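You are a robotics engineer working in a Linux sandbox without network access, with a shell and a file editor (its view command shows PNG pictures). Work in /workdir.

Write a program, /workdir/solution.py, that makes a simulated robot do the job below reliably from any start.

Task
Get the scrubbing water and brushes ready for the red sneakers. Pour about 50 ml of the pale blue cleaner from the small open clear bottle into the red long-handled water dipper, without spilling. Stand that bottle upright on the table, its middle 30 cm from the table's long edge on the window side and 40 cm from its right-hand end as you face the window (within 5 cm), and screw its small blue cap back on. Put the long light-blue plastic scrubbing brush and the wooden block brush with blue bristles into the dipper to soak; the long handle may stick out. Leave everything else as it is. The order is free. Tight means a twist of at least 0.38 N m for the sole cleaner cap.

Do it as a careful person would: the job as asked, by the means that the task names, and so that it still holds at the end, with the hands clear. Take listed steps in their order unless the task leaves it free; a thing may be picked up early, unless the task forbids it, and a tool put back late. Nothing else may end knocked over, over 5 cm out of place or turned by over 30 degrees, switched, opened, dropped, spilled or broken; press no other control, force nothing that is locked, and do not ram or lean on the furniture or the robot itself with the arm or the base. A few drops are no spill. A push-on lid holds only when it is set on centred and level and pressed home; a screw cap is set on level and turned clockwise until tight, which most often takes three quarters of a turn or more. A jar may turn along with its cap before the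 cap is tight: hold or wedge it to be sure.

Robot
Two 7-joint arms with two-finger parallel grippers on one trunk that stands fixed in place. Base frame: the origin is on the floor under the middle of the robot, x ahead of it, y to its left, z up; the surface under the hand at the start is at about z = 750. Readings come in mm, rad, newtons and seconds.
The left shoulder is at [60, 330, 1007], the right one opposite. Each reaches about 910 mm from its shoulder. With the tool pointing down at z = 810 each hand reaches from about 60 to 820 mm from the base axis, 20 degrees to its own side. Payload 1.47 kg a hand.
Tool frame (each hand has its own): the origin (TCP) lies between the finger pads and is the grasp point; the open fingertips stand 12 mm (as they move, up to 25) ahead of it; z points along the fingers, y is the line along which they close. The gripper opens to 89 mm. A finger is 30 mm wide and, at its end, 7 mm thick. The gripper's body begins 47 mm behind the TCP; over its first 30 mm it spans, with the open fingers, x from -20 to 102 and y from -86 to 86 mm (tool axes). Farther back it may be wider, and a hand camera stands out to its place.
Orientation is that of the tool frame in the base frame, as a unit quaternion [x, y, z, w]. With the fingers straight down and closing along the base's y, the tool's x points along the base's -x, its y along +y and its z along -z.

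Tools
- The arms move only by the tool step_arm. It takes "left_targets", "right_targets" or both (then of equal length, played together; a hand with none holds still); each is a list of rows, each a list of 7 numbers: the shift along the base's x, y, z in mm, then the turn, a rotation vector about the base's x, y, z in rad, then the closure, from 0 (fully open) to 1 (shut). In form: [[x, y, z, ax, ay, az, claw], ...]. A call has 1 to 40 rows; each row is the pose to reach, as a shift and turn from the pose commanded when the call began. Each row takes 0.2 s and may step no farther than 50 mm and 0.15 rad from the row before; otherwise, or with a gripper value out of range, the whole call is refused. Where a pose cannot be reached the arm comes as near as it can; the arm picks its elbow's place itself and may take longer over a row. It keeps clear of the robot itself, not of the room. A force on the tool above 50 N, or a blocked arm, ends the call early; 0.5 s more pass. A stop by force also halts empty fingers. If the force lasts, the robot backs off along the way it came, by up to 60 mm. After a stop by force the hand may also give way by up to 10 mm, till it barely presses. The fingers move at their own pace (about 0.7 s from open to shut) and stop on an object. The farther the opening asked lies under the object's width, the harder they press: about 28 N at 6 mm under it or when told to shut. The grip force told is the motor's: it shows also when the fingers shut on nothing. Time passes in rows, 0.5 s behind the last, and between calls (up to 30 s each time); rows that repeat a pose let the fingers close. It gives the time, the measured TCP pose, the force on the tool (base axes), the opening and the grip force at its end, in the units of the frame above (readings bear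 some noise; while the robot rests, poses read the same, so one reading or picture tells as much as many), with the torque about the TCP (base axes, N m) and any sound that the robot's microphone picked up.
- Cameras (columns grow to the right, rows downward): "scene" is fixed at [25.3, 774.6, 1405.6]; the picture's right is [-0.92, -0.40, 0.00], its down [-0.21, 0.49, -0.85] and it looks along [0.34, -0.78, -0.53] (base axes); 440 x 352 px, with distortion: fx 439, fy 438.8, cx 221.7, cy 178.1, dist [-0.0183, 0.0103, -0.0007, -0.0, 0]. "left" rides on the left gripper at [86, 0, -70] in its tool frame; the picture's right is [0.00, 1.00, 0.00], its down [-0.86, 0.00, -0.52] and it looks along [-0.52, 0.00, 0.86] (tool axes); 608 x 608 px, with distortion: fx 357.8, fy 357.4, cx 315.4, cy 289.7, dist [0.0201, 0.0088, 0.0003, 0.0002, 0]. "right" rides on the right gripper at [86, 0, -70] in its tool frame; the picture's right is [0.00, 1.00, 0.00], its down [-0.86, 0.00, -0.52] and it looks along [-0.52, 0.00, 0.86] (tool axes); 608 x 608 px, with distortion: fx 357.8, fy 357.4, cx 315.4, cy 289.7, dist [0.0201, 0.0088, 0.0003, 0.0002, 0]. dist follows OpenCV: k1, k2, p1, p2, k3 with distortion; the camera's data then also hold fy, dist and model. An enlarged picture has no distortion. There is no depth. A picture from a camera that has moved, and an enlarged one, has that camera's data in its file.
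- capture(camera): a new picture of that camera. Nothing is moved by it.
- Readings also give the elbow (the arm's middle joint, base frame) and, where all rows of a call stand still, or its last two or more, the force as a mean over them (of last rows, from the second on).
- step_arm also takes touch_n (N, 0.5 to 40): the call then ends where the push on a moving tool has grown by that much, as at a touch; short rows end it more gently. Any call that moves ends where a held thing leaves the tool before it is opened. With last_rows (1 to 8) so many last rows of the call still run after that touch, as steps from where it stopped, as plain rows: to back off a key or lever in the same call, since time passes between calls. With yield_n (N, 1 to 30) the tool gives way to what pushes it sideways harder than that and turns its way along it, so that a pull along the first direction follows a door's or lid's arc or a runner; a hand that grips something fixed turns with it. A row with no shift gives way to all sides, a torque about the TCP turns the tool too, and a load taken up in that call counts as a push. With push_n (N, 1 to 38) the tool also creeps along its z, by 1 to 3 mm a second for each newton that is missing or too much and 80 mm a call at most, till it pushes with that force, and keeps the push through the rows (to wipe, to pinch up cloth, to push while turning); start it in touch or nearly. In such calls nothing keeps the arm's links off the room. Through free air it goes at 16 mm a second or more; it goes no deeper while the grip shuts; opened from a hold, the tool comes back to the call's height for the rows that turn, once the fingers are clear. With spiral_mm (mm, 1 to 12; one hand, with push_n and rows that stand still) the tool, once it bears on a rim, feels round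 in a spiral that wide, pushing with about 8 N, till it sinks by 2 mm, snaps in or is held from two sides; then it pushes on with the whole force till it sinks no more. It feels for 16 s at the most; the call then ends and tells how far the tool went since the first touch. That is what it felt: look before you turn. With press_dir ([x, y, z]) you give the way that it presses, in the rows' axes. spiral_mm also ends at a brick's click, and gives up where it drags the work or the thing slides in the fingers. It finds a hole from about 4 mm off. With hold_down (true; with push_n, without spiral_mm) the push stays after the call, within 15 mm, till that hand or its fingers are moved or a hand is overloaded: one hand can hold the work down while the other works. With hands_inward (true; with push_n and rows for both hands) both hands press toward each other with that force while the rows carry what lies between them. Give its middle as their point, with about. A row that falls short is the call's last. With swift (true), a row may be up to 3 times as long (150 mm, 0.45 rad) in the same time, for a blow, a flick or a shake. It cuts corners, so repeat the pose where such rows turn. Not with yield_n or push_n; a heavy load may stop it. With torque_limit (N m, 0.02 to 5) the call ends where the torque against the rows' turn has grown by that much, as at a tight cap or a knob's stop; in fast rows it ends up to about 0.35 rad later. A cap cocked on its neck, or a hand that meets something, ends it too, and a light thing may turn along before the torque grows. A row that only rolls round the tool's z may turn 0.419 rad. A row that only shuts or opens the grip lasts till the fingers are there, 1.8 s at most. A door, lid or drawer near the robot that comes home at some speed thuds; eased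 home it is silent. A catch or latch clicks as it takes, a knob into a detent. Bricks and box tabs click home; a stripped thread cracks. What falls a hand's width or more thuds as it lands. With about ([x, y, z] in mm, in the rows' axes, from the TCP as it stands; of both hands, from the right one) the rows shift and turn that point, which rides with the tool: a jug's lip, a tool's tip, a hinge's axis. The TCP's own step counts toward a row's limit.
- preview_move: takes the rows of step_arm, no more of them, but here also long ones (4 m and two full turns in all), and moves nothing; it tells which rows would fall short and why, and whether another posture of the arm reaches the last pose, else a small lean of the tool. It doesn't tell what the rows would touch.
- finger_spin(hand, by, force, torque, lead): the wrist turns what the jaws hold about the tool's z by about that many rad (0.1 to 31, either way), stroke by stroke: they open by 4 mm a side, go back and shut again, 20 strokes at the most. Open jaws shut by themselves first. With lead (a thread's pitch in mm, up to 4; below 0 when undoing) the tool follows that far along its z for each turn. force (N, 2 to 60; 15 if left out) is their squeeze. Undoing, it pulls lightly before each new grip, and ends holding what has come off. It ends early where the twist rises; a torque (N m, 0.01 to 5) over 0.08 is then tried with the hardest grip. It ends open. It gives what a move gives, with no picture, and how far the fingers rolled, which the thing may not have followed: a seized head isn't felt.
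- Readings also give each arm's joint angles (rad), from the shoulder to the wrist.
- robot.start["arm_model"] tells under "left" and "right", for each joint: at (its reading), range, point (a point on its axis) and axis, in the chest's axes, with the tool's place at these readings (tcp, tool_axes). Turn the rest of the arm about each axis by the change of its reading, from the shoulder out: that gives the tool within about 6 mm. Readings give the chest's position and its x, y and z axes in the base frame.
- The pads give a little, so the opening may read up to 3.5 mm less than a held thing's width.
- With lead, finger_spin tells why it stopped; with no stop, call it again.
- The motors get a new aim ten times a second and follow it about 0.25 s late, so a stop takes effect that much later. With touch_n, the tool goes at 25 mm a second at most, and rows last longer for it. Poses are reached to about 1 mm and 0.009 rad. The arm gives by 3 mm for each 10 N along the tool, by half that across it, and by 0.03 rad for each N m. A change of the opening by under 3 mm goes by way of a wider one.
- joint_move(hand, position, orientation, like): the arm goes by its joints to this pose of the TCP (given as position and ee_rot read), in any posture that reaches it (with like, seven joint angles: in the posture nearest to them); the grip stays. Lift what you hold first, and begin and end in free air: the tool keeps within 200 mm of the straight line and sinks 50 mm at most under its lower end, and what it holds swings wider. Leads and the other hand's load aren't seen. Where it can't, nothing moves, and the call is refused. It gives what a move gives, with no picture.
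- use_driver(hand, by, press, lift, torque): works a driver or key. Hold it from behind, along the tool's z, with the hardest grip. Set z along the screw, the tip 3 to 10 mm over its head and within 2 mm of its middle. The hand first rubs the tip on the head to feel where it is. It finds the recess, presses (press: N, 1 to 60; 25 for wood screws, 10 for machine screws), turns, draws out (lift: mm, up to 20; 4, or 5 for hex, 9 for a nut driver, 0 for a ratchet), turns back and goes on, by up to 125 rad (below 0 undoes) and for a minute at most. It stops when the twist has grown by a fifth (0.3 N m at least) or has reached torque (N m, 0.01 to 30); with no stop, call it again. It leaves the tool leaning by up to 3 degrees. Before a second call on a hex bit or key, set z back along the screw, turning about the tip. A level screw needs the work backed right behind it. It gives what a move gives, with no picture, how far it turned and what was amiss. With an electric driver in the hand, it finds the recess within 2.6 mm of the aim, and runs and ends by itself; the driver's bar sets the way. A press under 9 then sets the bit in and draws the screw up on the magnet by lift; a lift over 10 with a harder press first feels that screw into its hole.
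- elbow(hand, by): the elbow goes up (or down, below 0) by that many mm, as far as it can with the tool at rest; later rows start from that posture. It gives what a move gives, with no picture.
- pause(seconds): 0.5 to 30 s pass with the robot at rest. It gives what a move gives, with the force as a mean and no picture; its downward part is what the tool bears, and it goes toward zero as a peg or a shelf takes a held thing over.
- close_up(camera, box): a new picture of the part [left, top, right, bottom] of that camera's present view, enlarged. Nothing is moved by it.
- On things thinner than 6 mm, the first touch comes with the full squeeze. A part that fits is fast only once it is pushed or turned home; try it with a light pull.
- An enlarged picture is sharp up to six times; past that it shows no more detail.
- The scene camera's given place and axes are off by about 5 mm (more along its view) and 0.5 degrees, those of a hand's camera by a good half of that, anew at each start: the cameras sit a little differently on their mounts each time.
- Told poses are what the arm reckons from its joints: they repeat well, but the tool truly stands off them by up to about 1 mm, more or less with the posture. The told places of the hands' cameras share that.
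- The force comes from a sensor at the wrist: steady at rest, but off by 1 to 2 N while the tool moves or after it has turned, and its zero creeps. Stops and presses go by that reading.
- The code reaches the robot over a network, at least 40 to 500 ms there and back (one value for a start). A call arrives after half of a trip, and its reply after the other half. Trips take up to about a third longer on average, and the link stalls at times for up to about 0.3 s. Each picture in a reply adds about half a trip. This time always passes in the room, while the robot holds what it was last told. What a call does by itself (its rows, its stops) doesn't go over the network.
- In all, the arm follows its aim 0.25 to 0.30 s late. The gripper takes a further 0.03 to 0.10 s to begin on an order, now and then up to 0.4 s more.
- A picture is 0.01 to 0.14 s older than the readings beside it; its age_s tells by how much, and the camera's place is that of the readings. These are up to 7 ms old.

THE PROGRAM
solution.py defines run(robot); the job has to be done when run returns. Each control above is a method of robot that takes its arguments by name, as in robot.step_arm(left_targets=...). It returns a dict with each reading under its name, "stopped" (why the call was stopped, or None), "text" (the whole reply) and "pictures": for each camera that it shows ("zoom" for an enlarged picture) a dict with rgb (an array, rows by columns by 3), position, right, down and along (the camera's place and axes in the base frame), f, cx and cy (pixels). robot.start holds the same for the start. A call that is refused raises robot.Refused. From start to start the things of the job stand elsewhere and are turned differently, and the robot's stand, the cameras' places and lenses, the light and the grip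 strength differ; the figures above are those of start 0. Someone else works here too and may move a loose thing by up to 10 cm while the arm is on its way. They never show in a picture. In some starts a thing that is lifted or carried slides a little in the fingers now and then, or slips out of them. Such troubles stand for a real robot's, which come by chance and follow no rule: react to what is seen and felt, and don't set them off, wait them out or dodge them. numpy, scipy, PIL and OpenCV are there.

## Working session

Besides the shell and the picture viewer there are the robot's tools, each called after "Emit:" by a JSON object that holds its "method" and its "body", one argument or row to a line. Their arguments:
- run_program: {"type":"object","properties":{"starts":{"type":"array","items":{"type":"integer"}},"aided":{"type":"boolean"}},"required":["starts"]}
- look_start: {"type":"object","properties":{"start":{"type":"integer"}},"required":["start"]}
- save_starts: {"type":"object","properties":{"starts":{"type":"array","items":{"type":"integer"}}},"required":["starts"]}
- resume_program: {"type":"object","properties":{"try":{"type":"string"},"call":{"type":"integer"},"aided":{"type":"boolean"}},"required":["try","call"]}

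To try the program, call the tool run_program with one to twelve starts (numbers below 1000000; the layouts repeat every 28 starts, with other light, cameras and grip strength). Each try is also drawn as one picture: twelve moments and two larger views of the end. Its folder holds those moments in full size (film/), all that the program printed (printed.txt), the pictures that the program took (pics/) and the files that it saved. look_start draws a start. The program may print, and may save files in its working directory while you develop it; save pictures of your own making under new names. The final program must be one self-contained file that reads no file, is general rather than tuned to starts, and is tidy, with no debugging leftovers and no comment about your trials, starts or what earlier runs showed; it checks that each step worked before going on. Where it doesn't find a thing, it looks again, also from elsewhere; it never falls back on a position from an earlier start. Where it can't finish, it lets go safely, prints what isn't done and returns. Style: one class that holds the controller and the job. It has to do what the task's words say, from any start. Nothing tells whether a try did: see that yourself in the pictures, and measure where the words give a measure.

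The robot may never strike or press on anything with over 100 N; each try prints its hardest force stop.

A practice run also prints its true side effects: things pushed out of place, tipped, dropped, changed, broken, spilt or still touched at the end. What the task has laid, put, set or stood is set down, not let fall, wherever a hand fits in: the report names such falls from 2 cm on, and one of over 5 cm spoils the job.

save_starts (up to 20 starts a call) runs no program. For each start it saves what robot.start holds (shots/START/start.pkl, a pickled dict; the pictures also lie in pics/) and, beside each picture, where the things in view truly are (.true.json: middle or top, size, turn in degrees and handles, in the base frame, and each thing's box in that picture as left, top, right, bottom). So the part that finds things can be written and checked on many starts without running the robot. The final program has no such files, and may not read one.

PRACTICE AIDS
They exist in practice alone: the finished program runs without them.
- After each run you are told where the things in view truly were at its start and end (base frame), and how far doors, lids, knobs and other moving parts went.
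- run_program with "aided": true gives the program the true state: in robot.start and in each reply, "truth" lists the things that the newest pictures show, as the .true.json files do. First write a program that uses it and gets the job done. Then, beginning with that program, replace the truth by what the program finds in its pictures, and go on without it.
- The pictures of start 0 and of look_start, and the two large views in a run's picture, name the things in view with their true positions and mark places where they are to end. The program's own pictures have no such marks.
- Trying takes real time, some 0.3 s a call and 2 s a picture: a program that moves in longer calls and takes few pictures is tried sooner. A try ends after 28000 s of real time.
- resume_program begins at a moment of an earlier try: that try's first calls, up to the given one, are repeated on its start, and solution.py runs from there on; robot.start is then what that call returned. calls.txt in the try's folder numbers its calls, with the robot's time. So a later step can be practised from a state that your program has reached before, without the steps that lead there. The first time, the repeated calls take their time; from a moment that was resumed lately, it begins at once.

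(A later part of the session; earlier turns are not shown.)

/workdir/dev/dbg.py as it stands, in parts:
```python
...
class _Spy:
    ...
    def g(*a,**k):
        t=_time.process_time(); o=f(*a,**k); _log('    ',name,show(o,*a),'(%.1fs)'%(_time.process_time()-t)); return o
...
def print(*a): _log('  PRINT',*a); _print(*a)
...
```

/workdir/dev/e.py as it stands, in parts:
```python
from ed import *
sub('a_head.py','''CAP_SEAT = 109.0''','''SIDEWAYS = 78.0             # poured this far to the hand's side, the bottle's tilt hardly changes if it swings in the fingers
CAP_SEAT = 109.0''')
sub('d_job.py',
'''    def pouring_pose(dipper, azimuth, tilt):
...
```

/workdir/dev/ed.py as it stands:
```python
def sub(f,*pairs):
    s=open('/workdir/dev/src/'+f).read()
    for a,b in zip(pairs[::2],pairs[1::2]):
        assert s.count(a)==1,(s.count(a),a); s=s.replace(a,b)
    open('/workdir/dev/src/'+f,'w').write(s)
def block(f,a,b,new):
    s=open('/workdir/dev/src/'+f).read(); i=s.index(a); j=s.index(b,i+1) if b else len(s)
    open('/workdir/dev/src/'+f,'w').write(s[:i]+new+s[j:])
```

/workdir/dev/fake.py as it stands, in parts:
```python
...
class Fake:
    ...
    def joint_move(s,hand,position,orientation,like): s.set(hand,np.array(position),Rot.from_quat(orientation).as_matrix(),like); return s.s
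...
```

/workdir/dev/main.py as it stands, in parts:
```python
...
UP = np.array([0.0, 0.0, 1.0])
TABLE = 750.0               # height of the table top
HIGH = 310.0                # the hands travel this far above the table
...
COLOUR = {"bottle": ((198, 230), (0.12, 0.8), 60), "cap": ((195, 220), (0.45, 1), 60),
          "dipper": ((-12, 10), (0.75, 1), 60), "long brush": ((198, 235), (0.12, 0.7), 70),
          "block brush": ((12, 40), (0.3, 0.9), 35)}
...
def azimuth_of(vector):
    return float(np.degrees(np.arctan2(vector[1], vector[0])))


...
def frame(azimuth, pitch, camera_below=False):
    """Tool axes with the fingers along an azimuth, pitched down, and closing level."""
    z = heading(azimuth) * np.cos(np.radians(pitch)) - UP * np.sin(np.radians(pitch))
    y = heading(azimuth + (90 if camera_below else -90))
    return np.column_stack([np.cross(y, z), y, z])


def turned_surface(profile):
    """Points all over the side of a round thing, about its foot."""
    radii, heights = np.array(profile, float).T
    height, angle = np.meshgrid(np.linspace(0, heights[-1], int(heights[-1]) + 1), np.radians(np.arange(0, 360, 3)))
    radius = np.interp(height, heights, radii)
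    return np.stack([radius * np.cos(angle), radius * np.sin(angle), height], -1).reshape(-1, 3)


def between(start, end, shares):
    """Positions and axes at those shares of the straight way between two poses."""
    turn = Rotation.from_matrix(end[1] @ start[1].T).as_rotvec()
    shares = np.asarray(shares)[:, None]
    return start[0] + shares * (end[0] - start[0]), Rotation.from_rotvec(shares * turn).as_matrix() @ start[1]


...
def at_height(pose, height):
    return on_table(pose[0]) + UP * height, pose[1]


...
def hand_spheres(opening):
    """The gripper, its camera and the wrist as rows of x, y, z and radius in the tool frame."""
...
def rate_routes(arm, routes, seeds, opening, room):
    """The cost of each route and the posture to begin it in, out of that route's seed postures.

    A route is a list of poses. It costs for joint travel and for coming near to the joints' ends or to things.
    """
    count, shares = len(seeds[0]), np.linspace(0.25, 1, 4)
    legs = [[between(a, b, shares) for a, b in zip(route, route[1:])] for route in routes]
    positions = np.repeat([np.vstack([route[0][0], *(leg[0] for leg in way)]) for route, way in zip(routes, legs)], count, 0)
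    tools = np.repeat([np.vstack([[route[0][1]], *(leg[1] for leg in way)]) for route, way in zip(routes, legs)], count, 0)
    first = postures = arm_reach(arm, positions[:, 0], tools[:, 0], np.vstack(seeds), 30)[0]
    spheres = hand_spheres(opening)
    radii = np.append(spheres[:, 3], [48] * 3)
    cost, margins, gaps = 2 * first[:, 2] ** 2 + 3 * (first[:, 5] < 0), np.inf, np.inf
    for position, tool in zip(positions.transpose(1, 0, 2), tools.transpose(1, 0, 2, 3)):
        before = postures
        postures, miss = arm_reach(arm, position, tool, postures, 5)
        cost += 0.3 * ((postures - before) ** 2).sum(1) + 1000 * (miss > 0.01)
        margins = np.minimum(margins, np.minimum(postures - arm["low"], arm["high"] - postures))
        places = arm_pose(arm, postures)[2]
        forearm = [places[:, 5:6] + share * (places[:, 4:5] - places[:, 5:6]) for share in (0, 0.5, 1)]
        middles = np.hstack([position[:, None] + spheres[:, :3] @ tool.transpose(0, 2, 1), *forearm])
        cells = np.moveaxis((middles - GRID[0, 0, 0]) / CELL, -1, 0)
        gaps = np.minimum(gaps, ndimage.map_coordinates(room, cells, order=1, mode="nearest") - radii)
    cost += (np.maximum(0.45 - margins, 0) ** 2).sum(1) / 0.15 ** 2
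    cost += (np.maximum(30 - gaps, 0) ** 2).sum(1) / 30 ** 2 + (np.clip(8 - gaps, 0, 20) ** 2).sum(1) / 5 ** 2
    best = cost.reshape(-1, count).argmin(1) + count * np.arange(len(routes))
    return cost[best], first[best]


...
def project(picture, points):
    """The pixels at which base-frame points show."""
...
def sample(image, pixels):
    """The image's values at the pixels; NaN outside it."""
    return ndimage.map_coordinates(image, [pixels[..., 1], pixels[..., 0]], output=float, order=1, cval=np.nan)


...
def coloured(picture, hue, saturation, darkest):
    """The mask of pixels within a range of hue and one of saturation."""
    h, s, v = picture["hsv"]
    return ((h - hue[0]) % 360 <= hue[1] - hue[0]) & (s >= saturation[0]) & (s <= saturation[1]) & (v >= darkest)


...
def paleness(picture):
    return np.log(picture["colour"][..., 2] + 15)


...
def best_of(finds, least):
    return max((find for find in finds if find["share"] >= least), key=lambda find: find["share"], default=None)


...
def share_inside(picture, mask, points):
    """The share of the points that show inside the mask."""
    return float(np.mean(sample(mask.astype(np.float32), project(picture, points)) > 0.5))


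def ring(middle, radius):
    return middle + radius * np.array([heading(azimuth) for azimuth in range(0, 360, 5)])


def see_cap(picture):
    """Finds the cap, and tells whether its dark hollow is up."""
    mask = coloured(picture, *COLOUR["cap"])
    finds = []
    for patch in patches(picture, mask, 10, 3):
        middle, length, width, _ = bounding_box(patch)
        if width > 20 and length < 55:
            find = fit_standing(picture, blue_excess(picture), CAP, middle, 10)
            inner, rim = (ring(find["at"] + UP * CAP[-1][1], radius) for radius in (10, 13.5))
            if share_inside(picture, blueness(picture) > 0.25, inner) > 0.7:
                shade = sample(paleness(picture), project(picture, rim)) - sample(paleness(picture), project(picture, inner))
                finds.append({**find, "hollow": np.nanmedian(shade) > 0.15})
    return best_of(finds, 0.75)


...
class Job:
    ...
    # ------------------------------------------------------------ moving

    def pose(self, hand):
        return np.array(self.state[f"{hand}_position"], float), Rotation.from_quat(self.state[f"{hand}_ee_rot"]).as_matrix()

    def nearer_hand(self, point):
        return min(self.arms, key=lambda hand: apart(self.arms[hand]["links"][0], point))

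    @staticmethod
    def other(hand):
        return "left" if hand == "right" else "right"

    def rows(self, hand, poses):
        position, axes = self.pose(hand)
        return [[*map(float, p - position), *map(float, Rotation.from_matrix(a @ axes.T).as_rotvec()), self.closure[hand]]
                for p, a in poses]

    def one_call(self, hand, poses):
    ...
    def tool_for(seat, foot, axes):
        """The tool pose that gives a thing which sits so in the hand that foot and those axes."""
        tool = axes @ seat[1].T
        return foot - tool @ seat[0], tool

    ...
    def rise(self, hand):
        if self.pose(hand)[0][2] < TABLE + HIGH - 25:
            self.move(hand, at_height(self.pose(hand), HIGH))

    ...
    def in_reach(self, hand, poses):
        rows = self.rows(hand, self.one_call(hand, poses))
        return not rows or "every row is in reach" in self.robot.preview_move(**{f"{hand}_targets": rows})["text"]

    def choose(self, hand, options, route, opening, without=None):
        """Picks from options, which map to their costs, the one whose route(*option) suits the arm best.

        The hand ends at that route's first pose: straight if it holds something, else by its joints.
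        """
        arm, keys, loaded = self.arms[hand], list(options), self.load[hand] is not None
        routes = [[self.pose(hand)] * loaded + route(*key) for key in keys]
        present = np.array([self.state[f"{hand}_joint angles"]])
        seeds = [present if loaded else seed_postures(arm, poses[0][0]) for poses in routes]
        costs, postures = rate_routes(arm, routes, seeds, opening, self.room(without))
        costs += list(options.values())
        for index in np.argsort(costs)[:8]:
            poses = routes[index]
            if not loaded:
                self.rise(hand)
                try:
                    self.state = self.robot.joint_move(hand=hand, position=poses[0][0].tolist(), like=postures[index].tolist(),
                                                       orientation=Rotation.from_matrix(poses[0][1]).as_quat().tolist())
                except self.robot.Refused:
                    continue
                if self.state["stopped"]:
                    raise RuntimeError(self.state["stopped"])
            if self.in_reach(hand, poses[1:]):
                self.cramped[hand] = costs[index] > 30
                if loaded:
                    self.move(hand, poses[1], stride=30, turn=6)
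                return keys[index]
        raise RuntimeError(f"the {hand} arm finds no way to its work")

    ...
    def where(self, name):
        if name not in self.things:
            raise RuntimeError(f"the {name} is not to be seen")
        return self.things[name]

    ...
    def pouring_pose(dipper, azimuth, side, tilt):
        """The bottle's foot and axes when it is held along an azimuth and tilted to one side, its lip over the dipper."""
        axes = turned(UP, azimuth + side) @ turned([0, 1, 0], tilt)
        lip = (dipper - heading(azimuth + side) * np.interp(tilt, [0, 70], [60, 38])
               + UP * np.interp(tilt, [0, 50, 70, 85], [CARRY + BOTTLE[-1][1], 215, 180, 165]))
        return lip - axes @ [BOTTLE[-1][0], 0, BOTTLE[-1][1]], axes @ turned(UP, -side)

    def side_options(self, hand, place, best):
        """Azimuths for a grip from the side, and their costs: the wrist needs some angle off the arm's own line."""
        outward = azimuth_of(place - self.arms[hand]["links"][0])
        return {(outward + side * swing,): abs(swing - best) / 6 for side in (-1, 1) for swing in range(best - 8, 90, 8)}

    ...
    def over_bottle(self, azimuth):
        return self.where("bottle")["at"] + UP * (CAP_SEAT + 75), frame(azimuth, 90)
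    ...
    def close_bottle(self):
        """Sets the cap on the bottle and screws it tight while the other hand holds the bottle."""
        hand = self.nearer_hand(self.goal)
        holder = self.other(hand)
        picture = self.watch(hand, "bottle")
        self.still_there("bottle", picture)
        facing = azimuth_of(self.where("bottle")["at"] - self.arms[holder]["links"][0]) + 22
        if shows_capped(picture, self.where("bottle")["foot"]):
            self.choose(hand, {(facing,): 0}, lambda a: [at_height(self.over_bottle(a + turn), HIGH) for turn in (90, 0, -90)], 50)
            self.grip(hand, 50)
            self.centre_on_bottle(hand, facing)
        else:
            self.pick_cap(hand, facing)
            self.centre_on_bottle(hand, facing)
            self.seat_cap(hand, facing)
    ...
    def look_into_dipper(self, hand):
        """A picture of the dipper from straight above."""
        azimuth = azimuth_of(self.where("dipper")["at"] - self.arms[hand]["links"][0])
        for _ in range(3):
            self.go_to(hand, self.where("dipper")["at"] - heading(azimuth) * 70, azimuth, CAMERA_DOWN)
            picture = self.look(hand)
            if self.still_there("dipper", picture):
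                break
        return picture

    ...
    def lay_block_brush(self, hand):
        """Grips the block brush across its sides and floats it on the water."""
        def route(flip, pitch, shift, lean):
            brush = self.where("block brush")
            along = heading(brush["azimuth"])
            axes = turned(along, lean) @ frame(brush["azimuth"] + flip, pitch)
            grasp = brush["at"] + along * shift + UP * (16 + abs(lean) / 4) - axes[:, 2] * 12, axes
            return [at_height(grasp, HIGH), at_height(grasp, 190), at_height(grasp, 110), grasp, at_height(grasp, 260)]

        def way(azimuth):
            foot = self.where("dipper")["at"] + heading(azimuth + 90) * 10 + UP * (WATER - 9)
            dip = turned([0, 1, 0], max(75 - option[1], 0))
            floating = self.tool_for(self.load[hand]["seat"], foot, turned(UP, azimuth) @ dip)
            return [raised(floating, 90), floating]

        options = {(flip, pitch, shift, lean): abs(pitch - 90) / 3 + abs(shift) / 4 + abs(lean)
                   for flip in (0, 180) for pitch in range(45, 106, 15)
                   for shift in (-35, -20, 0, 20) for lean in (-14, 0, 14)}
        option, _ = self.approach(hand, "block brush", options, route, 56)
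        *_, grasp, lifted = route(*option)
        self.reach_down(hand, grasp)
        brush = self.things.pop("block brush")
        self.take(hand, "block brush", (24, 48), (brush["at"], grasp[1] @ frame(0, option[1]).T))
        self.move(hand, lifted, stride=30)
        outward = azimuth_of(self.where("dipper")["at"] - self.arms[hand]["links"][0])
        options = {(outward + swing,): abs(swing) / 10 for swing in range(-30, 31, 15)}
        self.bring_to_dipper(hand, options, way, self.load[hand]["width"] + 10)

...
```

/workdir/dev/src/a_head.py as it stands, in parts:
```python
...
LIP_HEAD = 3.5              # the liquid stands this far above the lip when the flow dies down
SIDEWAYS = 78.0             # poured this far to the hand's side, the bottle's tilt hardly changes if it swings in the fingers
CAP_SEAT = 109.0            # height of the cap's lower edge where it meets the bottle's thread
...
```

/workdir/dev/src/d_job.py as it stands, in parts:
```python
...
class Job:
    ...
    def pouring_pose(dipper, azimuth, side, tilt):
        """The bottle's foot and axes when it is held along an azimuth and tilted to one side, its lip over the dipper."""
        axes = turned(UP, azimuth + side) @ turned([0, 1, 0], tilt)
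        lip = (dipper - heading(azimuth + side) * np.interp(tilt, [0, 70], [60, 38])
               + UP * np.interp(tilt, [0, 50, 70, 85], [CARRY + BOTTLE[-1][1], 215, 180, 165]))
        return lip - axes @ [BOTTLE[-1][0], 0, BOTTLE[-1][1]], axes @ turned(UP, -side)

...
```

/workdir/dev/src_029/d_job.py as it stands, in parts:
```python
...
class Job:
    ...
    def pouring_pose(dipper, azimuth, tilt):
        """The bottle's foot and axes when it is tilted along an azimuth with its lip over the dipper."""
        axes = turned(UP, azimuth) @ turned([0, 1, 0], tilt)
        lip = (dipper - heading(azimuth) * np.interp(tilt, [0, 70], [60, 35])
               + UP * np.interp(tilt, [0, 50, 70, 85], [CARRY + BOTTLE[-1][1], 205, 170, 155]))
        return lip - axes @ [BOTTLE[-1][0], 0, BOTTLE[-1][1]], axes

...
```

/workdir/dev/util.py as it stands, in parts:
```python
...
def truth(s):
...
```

View /workdir/dev/v.png

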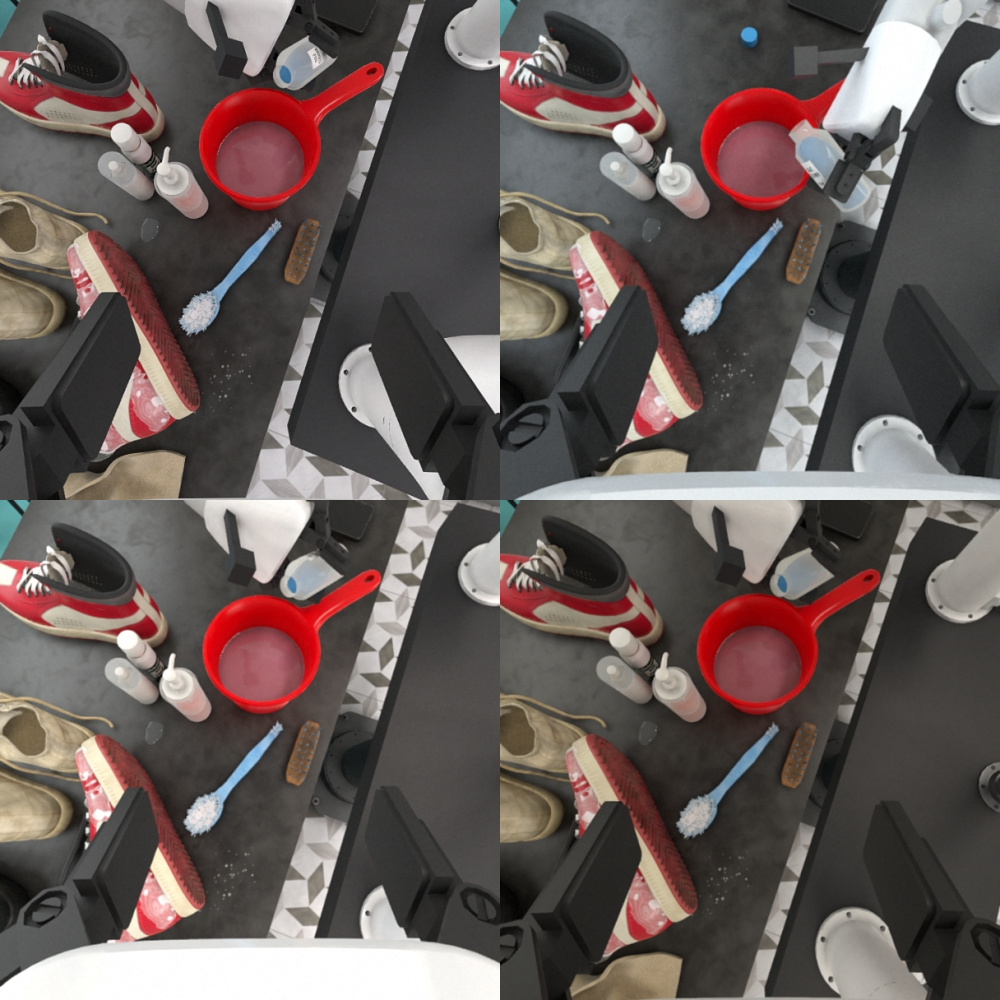

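```bash
cd /workdir/dev; cat > c5.py <<'E'
import main as M, numpy as np
J=M.Job; g=(np.array([0,0,795.]),M.frame(0,20)); seat=g[1].T@(np.array([0,0,750.])-g[0]),g[1].T
S=M.hand_spheres(43); B=M.turned_surface(M.BOTTLE)
for t in (0,15,25,35,50,60,70,76,80,85,88,92,96):
    f,a=J.pouring_pose(np.array([0,0,750.]),0,-M.SIDEWAYS,t); p,R=J.tool_for(seat,f,a)
    c=p+S[:,:3]@R.T; low=c[:,2]-S[:,3]-750; i=low.argmin()
    print(t,'hand low %.0f at r %.0f'%(low[i],np.hypot(*c[i,:2])),'bottle low %.0f'%((f+B@a.T)[:,2].min()-750))
E
python3 c5.py; python3 - <<'E'
from util import *
print(truth(500)['red water dipper']); print(truth(500)['sole cleaner bottle'])
E
```

```text
0 hand low 205 at r 135 bottle low 190
15 hand low 186 at r 63 bottle low 164
25 hand low 170 at r 75 bottle low 151
35 hand low 157 at r 86 bottle low 142
50 hand low 142 at r 101 bottle low 133
60 hand low 130 at r 89 bottle low 131
70 hand low 118 at r 95 bottle low 131
76 hand low 117 at r 99 bottle low 136
80 hand low 116 at r 102 bottle low 140
85 hand low 115 at r 105 bottle low 145
88 hand low 118 at r 107 bottle low 151
92 hand low 122 at r 109 bottle low 156
96 hand low 126 at r 111 bottle low 158
{'name': 'red water dipper', 'centre': [318.0, -41.0, 812.0], 'size': [296.0, 153.0, 124.0], 'yaw': -125.0, 'tilt': 0, 'foot_top_z': [750.0, 874.0], 'handles': [[275.0, -103.0, 865.0]], 'box': [246, 178, 297, 239], 'cams': ['scene', 'left', 'right']}
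{'name': 'sole cleaner bottle', 'centre': [678.0, -140.0, 808.0], 'size': [44.0, 44.0, 116.0], 'yaw': -25.0, 'tilt': 0, 'foot_top_z': [750.0, 866.0], 'box': [157, 210, 173, 246], 'cams': ['scene', 'left', 'right']}
```

```bash
cd /workdir/dev; python3 - <<'E'
from ed import *
sub('d_job.py','215, 180, 165]','230, 198, 186]', 'np.interp(tilt, [0, 70], [60, 38])','np.interp(tilt, [0, 70], [60, 35])')
sub('a_head.py',"SIDEWAYS = 78.0             # poured this far to the hand's side, the bottle's tilt hardly changes if it swings in the fingers",
"SIDEWAYS = 78.0             # tipped this far to the hand's side, the bottle keeps its tilt if it swings in the pads")
E
sh build.sh dbg; python3 c5.py; cat x5.py; cat x4.py; awk 'length>120{print FILENAME": "FNR": "length}' src/*.py
```

```text
0 hand low 205 at r 135 bottle low 190
15 hand low 190 at r 62 bottle low 169
25 hand low 178 at r 74 bottle low 159
35 hand low 168 at r 85 bottle low 152
50 hand low 157 at r 98 bottle low 148
60 hand low 146 at r 87 bottle low 147
70 hand low 136 at r 92 bottle low 149
76 hand low 136 at r 97 bottle low 155
80 hand low 136 at r 99 bottle low 160
85 hand low 136 at r 103 bottle low 166
88 hand low 139 at r 104 bottle low 172
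92 hand low 143 at r 106 bottle low 177
96 hand low 147 at r 108 bottle low 179
def _run(robot):
    J=Job(robot); h='right'
    J.move(h,raised(J.pose(h),-10),stride=5)
    J.take(h,'bottle',(39,48),(on_table(J.pose(h)[0]),turned(UP,azimuth_of(J.pose(h)[1][:,2])))); J.check_seat(h)
    try: J.move(h,raised(J.pose(h),CARRY),stride=12); J.check_seat(h)
    except RuntimeError as e: print(e)
    J.look(h); J.look('left')
def _run(robot):
    J=Job(robot); J.clear_hands()
    for n in ('block brush','long brush'): J.attempt(lambda:J.soak(n),['dipper',n])
src/b_arm.py: 58: 125
src/b_arm.py: 59: 123
src/c_vision.py: 186: 125
src/c_vision.py: 215: 121
src/c_vision.py: 260: 121
src/c_vision.py: 357: 123
src/d_job.py: 25: 124
src/d_job.py: 36: 122
src/d_job.py: 170: 127
src/d_job.py: 288: 122
src/d_job.py: 297: 121
src/d_job.py: 333: 128
src/d_job.py: 569: 131
src/d_job.py: 679: 125
src/d_job.py: 681: 123
```

```bash
cd /workdir/dev; awk 'length>120{print FILENAME": "FNR": "$0}' src/*.py
```

```text
src/b_arm.py: 58:     positions = np.repeat([np.vstack([route[0][0], *(leg[0] for leg in way)]) for route, way in zip(routes, legs)], count, 0)
src/b_arm.py: 59:     tools = np.repeat([np.vstack([[route[0][1]], *(leg[1] for leg in way)]) for route, way in zip(routes, legs)], count, 0)
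src/c_vision.py: 186:                 shade = sample(paleness(picture), project(picture, rim)) - sample(paleness(picture), project(picture, inner))
src/c_vision.py: 215:     return best_of((find for find in finds if share_inside(picture, mask, ring(find["at"] + UP * 110, 76)) > 0.38), 0.42)
src/c_vision.py: 260:                 finds.append({"at": middle, "azimuth": azimuth, "share": 1 - (abs(length - 112) + abs(width - 35)) / 60})
src/c_vision.py: 357:     top = np.stack(np.meshgrid(np.arange(200.0, 1300, 4), np.arange(-1000.0, 500, 4), [TABLE], indexing="ij"), -1)[:, :, 0]
src/d_job.py: 25:         return np.array(self.state[f"{hand}_position"], float), Rotation.from_quat(self.state[f"{hand}_ee_rot"]).as_matrix()
src/d_job.py: 36:         return [[*map(float, p - position), *map(float, Rotation.from_matrix(a @ axes.T).as_rotvec()), self.closure[hand]]
src/d_job.py: 170:                     self.state = self.robot.joint_move(hand=hand, position=poses[0][0].tolist(), like=postures[index].tolist(),
src/d_job.py: 288:         """The bottle's foot and axes when it is held along an azimuth and tilted to one side, its lip over the dipper."""
src/d_job.py: 297:         return {(outward + side * swing,): abs(swing - best) / 6 for side in (-1, 1) for swing in range(best - 8, 90, 8)}
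src/d_job.py: 333:         options = {(present + swing, side): abs(swing) / 100 for swing in range(-130, 131, 5) for side in (-SIDEWAYS, SIDEWAYS)}
src/d_job.py: 569:             self.choose(hand, {(facing,): 0}, lambda a: [at_height(self.over_bottle(a + turn), HIGH) for turn in (90, 0, -90)], 50)
src/d_job.py: 679:         block = self.things.get("block brush") or {"at": dipper, "azimuth": azimuth_of(dipper - self.arms[hand]["links"][0])}
src/d_job.py: 681:         options = {(block["azimuth"] + flip + swing,): abs(swing) / 3 for flip in (0, 180) for swing in range(-45, 46, 15)}
```

```bash
cd /workdir/dev; python3 - <<'E'
from ed import *
block('b_arm.py','    legs = [[between','    first = postures','''    ways = [[between(route[0], route[0], [0]), *(between(a, b, shares) for a, b in zip(route, route[1:]))]
            for route in routes]
    positions = np.repeat([np.vstack([leg[0] for leg in way]) for way in ways], count, 0)
    tools = np.repeat([np.vstack([leg[1] for leg in way]) for way in ways], count, 0)
''')
sub('c_vision.py','''    mask = coloured(picture, *COLOUR["cap"])
    finds = []''','''    mask, pale = coloured(picture, *COLOUR["cap"]), paleness(picture)
    finds = []''',
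'sample(paleness(picture), project(picture, rim)) - sample(paleness(picture), project(picture, inner))','sample(pale, project(picture, rim)) - sample(pale, project(picture, inner))',
'''    return best_of((find for find in finds if share_inside(picture, mask, ring(find["at"] + UP * 110, 76)) > 0.38), 0.42)''',
'''    red_rimmed = [find for find in finds if share_inside(picture, mask, ring(find["at"] + UP * 110, 76)) > 0.38]
    return best_of(red_rimmed, 0.42)''',
'''                finds.append({"at": middle, "azimuth": azimuth, "share": 1 - (abs(length - 112) + abs(width - 35)) / 60})''',
'''                misfit = abs(length - 112) + abs(width - 35)
                finds.append({"at": middle, "azimuth": azimuth, "share": 1 - misfit / 60})''',
'''    top = np.stack(np.meshgrid(np.arange(200.0, 1300, 4), np.arange(-1000.0, 500, 4), [TABLE], indexing="ij"), -1)[:, :, 0]''',
'''    x, y = np.meshgrid(np.arange(200.0, 1300, 4), np.arange(-1000.0, 500, 4), indexing="ij")
    top = np.dstack([x, y, np.full(x.shape, TABLE)])''')
sub('d_job.py','''        return np.array(self.state[f"{hand}_position"], float), Rotation.from_quat(self.state[f"{hand}_ee_rot"]).as_matrix()''',
'''        return (np.array(self.state[f"{hand}_position"], float),
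                Rotation.from_quat(self.state[f"{hand}_ee_rot"]).as_matrix())''',
'''        return [[*map(float, p - position), *map(float, Rotation.from_matrix(a @ axes.T).as_rotvec()), self.closure[hand]]
                for p, a in poses]''','''        return [np.r_[place - position, Rotation.from_matrix(tool @ axes.T).as_rotvec(), self.closure[hand]].tolist()
                for place, tool in poses]''',
'''            if not loaded:
                self.rise(hand)
                try:
                    self.state = self.robot.joint_move(hand=hand, position=poses[0][0].tolist(), like=postures[index].tolist(),
                                                       orientation=Rotation.from_matrix(poses[0][1]).as_quat().tolist())
                except self.robot.Refused:
                    continue
                if self.state["stopped"]:
                    raise RuntimeError(self.state["stopped"])
            if self.in_reach(hand, poses[1:]):''','''            if (loaded or self.swing_to(hand, poses[0], postures[index])) and self.in_reach(hand, poses[1:]):''',
'''    def choose(self, hand,''','''    def swing_to(self, hand, pose, posture):
        """Takes the empty hand by the arm's joints to a pose high over the table; tells whether it could."""
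        self.rise(hand)
        try:
            self.state = self.robot.joint_move(hand=hand, position=pose[0].tolist(), like=posture.tolist(),
                                               orientation=Rotation.from_matrix(pose[1]).as_quat().tolist())
        except self.robot.Refused:
            return False
        if self.state["stopped"]:
            raise RuntimeError(self.state["stopped"])
        return True

    def choose(self, hand,''',
'''"""The bottle's foot and axes when it is held along an azimuth and tilted to one side, its lip over the dipper."""''','''"""The foot and axes of the bottle, held along an azimuth and tipped to one side over the dipper."""''',
'''        return {(outward + side * swing,): abs(swing - best) / 6 for side in (-1, 1) for swing in range(best - 8, 90, 8)}''',
'''        return {(outward + side * swing,): abs(swing - best) / 6
                for side in (-1, 1) for swing in range(best - 8, 90, 8)}''',
'''abs(swing) / 100 for swing in range(-130''','''abs(swing) / 100
                   for swing in range(-130''',
'''            self.choose(hand, {(facing,): 0}, lambda a: [at_height(self.over_bottle(a + turn), HIGH) for turn in (90, 0, -90)], 50)''',
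'''            self.choose(hand, {(facing,): 0}, route, 50)''',
'''        """Sets the cap on the bottle and screws it tight while the other hand holds the bottle."""
''','''        """Sets the cap on the bottle, unless it is there, and screws it tight while the other hand holds the bottle."""
        def route(azimuth):
            return [at_height(self.over_bottle(azimuth + turn), HIGH) for turn in (90, 0, -90)]

''',
'''        block = self.things.get("block brush") or {"at": dipper, "azimuth": azimuth_of(dipper - self.arms[hand]["links"][0])}''',
'''        block = self.things.get("block brush") or {"at": dipper, "azimuth": self.outward(hand, dipper)}''',
'''abs(swing) / 3 for flip in (0, 180)''','''abs(swing) / 3
                   for flip in (0, 180)''',
'''    @staticmethod
    def other(hand):''','''    def outward(self, hand, point):
        """The azimuth from an arm's shoulder to a point."""
        return azimuth_of(point - self.arms[hand]["links"][0])

    @staticmethod
    def other(hand):''',
'''        outward = azimuth_of(place - self.arms[hand]["links"][0])
        return {(outward + side''','''        return {(self.outward(hand, place) + side''',
'''azimuth_of(self.where("bottle")["at"] - self.arms[holder]["links"][0]) + 22''','''self.outward(holder, self.where("bottle")["at"]) + 22''',
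'''        azimuth = azimuth_of(self.where("dipper")["at"] - self.arms[hand]["links"][0])''','''        azimuth = self.outward(hand, self.where("dipper")["at"])''',
'''        outward = azimuth_of(self.where("dipper")["at"] - self.arms[hand]["links"][0])''','''        outward = self.outward(hand, self.where("dipper")["at"])''')
E
awk 'length>120{print FILENAME": "FNR": "$0}' src/*.py; sh build.sh dbg; python3 -m pyflakes main.py 2>&1 | head; (python3 fake.py 029 pour 2>&1 | cut -c1-200 | grep -v -e '^The cap' -e '^$') & (python3 fake.py 024 pour 2>&1 | cut -c1-200| grep -v -e '^The cap' -e '^$' > /tmp/b); wait; cat /tmp/b
```

```text
python3.13: No module named pyflakes
14 [ 733 -138] [ 521 -230] [407  16] [387 198] [296 121] [ 658 -214]  pour_cl 49 100 -78 c1 [ 0.1 -0.  -0.1  2.2  1.6  0.8 -2.1]  pour 154 -78 c0 [ 0.2  0.3  0.1  1.9  0.7  1.9 -2.5]Poured about 50 ml
103 [ 633 -157] [ 522 -231] [408  16] [388 197] [297 122] [ 660 -215]  pour_cl 58 100 -78 c1 [ 0.2 -0.3 -0.3  2.4  1.4  1.  -2.1]  pour 158 -78 c0 [ 0.2  0.4  0.1  1.8  0.7  2.  -2.5]Poured about 50 m
105 [ 609 -103] [ 521 -231] [409  18] [388 199] [294 120] [ 658 -217]  pour_cl 77 75 -78 c1 [ 0.1 -0.1 -0.1  2.2  1.4  1.2 -2.1]  pour 157 -78 c1 [ 0.3  0.4  0.1  1.7  0.8  1.9 -2.4]Poured about 50 ml
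112 [ 638 -108] [ 522 -227] [411  16] [388 198] [299 119] [ 654 -214]  pour_cl 69 75 -78 c4 [ 0.   0.1 -0.1  2.1  1.4  1.2 -2.1]  pour 149 -78 c2 [ 0.2  0.4  0.1  1.7  0.8  1.9 -2.4]Poured about 50 ml
113 [ 560 -138] [ 520 -231] [408  15] [389 198] [296 122] [ 655 -217]  pour_cl 79 75 -78 c2 [-0.1 -0.1 -0.2  2.3  1.2  1.4 -2.1]  pour 154 -78 c0 [ 0.2  0.4  0.1  1.9  0.7  1.9 -2.5]Poured about 50 ml
114 [ 641 -135] [ 520 -231] [409  15] [387 197] [296 121] [ 655 -218]  pour_cl 55 100 -78 c2 [ 0.2 -0.1 -0.1  2.3  1.6  0.8 -2.1]  pour 150 -78 c0 [ 0.3  0.5  0.1  1.7  0.8  1.9 -2.4]Poured about 50 m
115 [ 622 -152] [ 521 -230] [409  14] [389 195] [296 118] [ 662 -215]  pour_cl 64 100 -78 c2 [ 0.2 -0.2 -0.3  2.4  1.4  1.  -2.1]  pour 154 -78 c0 [ 0.3  0.4  0.1  1.8  0.8  1.9 -2.4]Poured about 50 m
116 [ 639 -115] [ 520 -231] [410  16] [388 195] [298 120] [ 654 -219]  pour_cl 73 75 -78 c4 [ 0.1  0.1 -0.1  2.   1.4  1.2 -2. ]  pour 148 -78 c1 [ 0.3  0.5  0.1  1.7  0.9  1.8 -2.4]Poured about 50 ml
117 [ 636 -122] [ 519 -231] [410  16] [390 200] [295 124] [ 665 -224]  pour_cl 72 75 -78 c1 [ 0.1  0.1 -0.1  2.   1.4  1.2 -2. ]  pour 152 -78 c1 [ 0.3  0.5  0.1  1.6  0.8  1.9 -2.4]Poured about 50 ml
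118 [ 624 -141] [ 522 -228] [409  16] [391 197] [298 118] [ 662 -215]  pour_cl 63 75 -78 c1 [-0.2 -0.2 -0.2  2.3  1.3  1.3 -2.1]  pour 123 -78 c0 [ 0.  -0.1  0.1  2.4  1.   1.6 -2.4]Poured about 50 ml
100 [ 716 -106] [ 519 -231] [407  15] [388 198] [295 120] [ 657 -218]  pour_cl 60 100 -78 c15 [ 0.1  0.  -0.1  2.1  1.5  1.  -2. ]  pour 160 -78 c1 [ 0.2  0.4  0.1  1.7  0.7  2.  -2.5]Poured about 50 
101 [ 607 -159] [ 519 -231] [407  15] [387 197] [295 121] [ 660 -217]  pour_cl 75 75 -78 c0 [-0.1 -0.  -0.2  2.2  1.2  1.4 -2.1]  pour 155 -78 c0 [ 0.2  0.4  0.2  1.8  0.7  1.9 -2.5]Poured about 50 ml
102 [ 701 -156] [ 519 -226] [407  17] [389 198] [298 122] [ 661 -222]  pour_cl 47 100 -78 c4 [ 0.1 -0.  -0.1  2.2  1.6  0.8 -2.1]  pour 152 -78 c2 [ 0.2  0.5  0.1  1.7  0.8  1.9 -2.4]Poured about 50 m
103 [ 631 -155] [ 522 -231] [408  16] [388 197] [297 123] [ 660 -215]  pour_cl 58 100 -78 c1 [ 0.2 -0.3 -0.3  2.4  1.4  1.  -2.1]  pour 158 -78 c0 [ 0.2  0.4  0.1  1.8  0.7  2.  -2.5]Poured about 50 m
104 [ 707 -140] [ 518 -231] [406  16] [388 200] [295 124] [ 654 -213]  pour_cl 50 100 -78 c1 [ 0.4 -0.1 -0.4  2.3  1.6  0.8 -2.1]  pour 155 -78 c0 [ 0.2  0.4  0.1  1.8  0.7  1.9 -2.5]Poured about 50 m
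105 [ 606 -103] [ 521 -232] [408  17] [388 198] [294 120] [ 659 -216]  pour_cl 77 75 -78 c0 [ 0.1 -0.1 -0.1  2.2  1.4  1.2 -2.1]  pour 72 -78 c1 [ 0.7 -0.4  0.3  2.7  2.5  0.5 -2.6]Poured about 50 ml 
106 [ 658 -153] [ 518 -228] [408  15] [388 195] [295 117] [ 652 -212]  pour_cl 52 100 -78 c1 [-0.1 -0.1 -0.1  2.2  1.5  1.  -2.1]  pour 57 -78 c1 [ 0.7 -0.5  0.2  2.8  2.6  0.4 -2.6]Poured about 50 ml
   MISS left [ 390.2    2.8 1060. ] [[0.6 0.9 0.2 0.5 0.1 2.6 0.3]]
107 [ 679 -142] [ 521 -230] [408  13] [391 196] [303 121] [ 659 -215]  pour_cl 54 100 -78 c1 [-0.  -0.1 -0.2  2.3  1.5  1.  -2.1]  pour 114 -78 c0 [ 0.1 -0.2  0.   2.6  1.1  1.5 -2.4]Poured about 50 m
108 [ 728 -140] [ 519 -233] [405  15] [386 198] [294 121] [ 661 -223]  pour_cl 49 100 -78 c1 [ 0.3 -0.1 -0.3  2.2  1.6  0.8 -2.1]  pour 154 -78 c0 [ 0.2  0.3  0.1  1.9  0.7  1.9 -2.5]Poured about 50 m
109 [ 619 -151] [ 521 -229] [408  15] [388 198] [292 117] [ 645 -222]  pour_cl 56 0 -78 c1 [-0.3  0.   0.2  2.2  1.5  1.  -2. ]  pour 61 -78 c1 [ 0.5 -0.3  0.3  2.6  2.5  0.5 -2.6]Poured about 50 ml o
   MISS left [ 466.8   56.2 1060. ] [[ 0.9  0.9 -0.4  0.6 -0.2  2.4 -0.8]]
110 [ 724 -140] [ 520 -230] [408  14] [389 196] [298 119] [ 656 -220]  pour_cl 49 100 -78 c1 [ 0.4 -0.1 -0.4  2.2  1.6  0.8 -2.1]  pour 154 -78 c1 [ 0.2  0.4  0.1  1.8  0.7  1.9 -2.5]Poured about 50 m
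111 [ 592 -134] [ 519 -231] [406  15] [389 198] [298 121] [ 660 -216]  pour_cl 78 75 -78 c1 [-0.1 -0.1 -0.2  2.2  1.2  1.4 -2.1]  pour 158 -78 c0 [ 0.2  0.4  0.1  1.8  0.7  2.  -2.5]Poured about 50 ml
```

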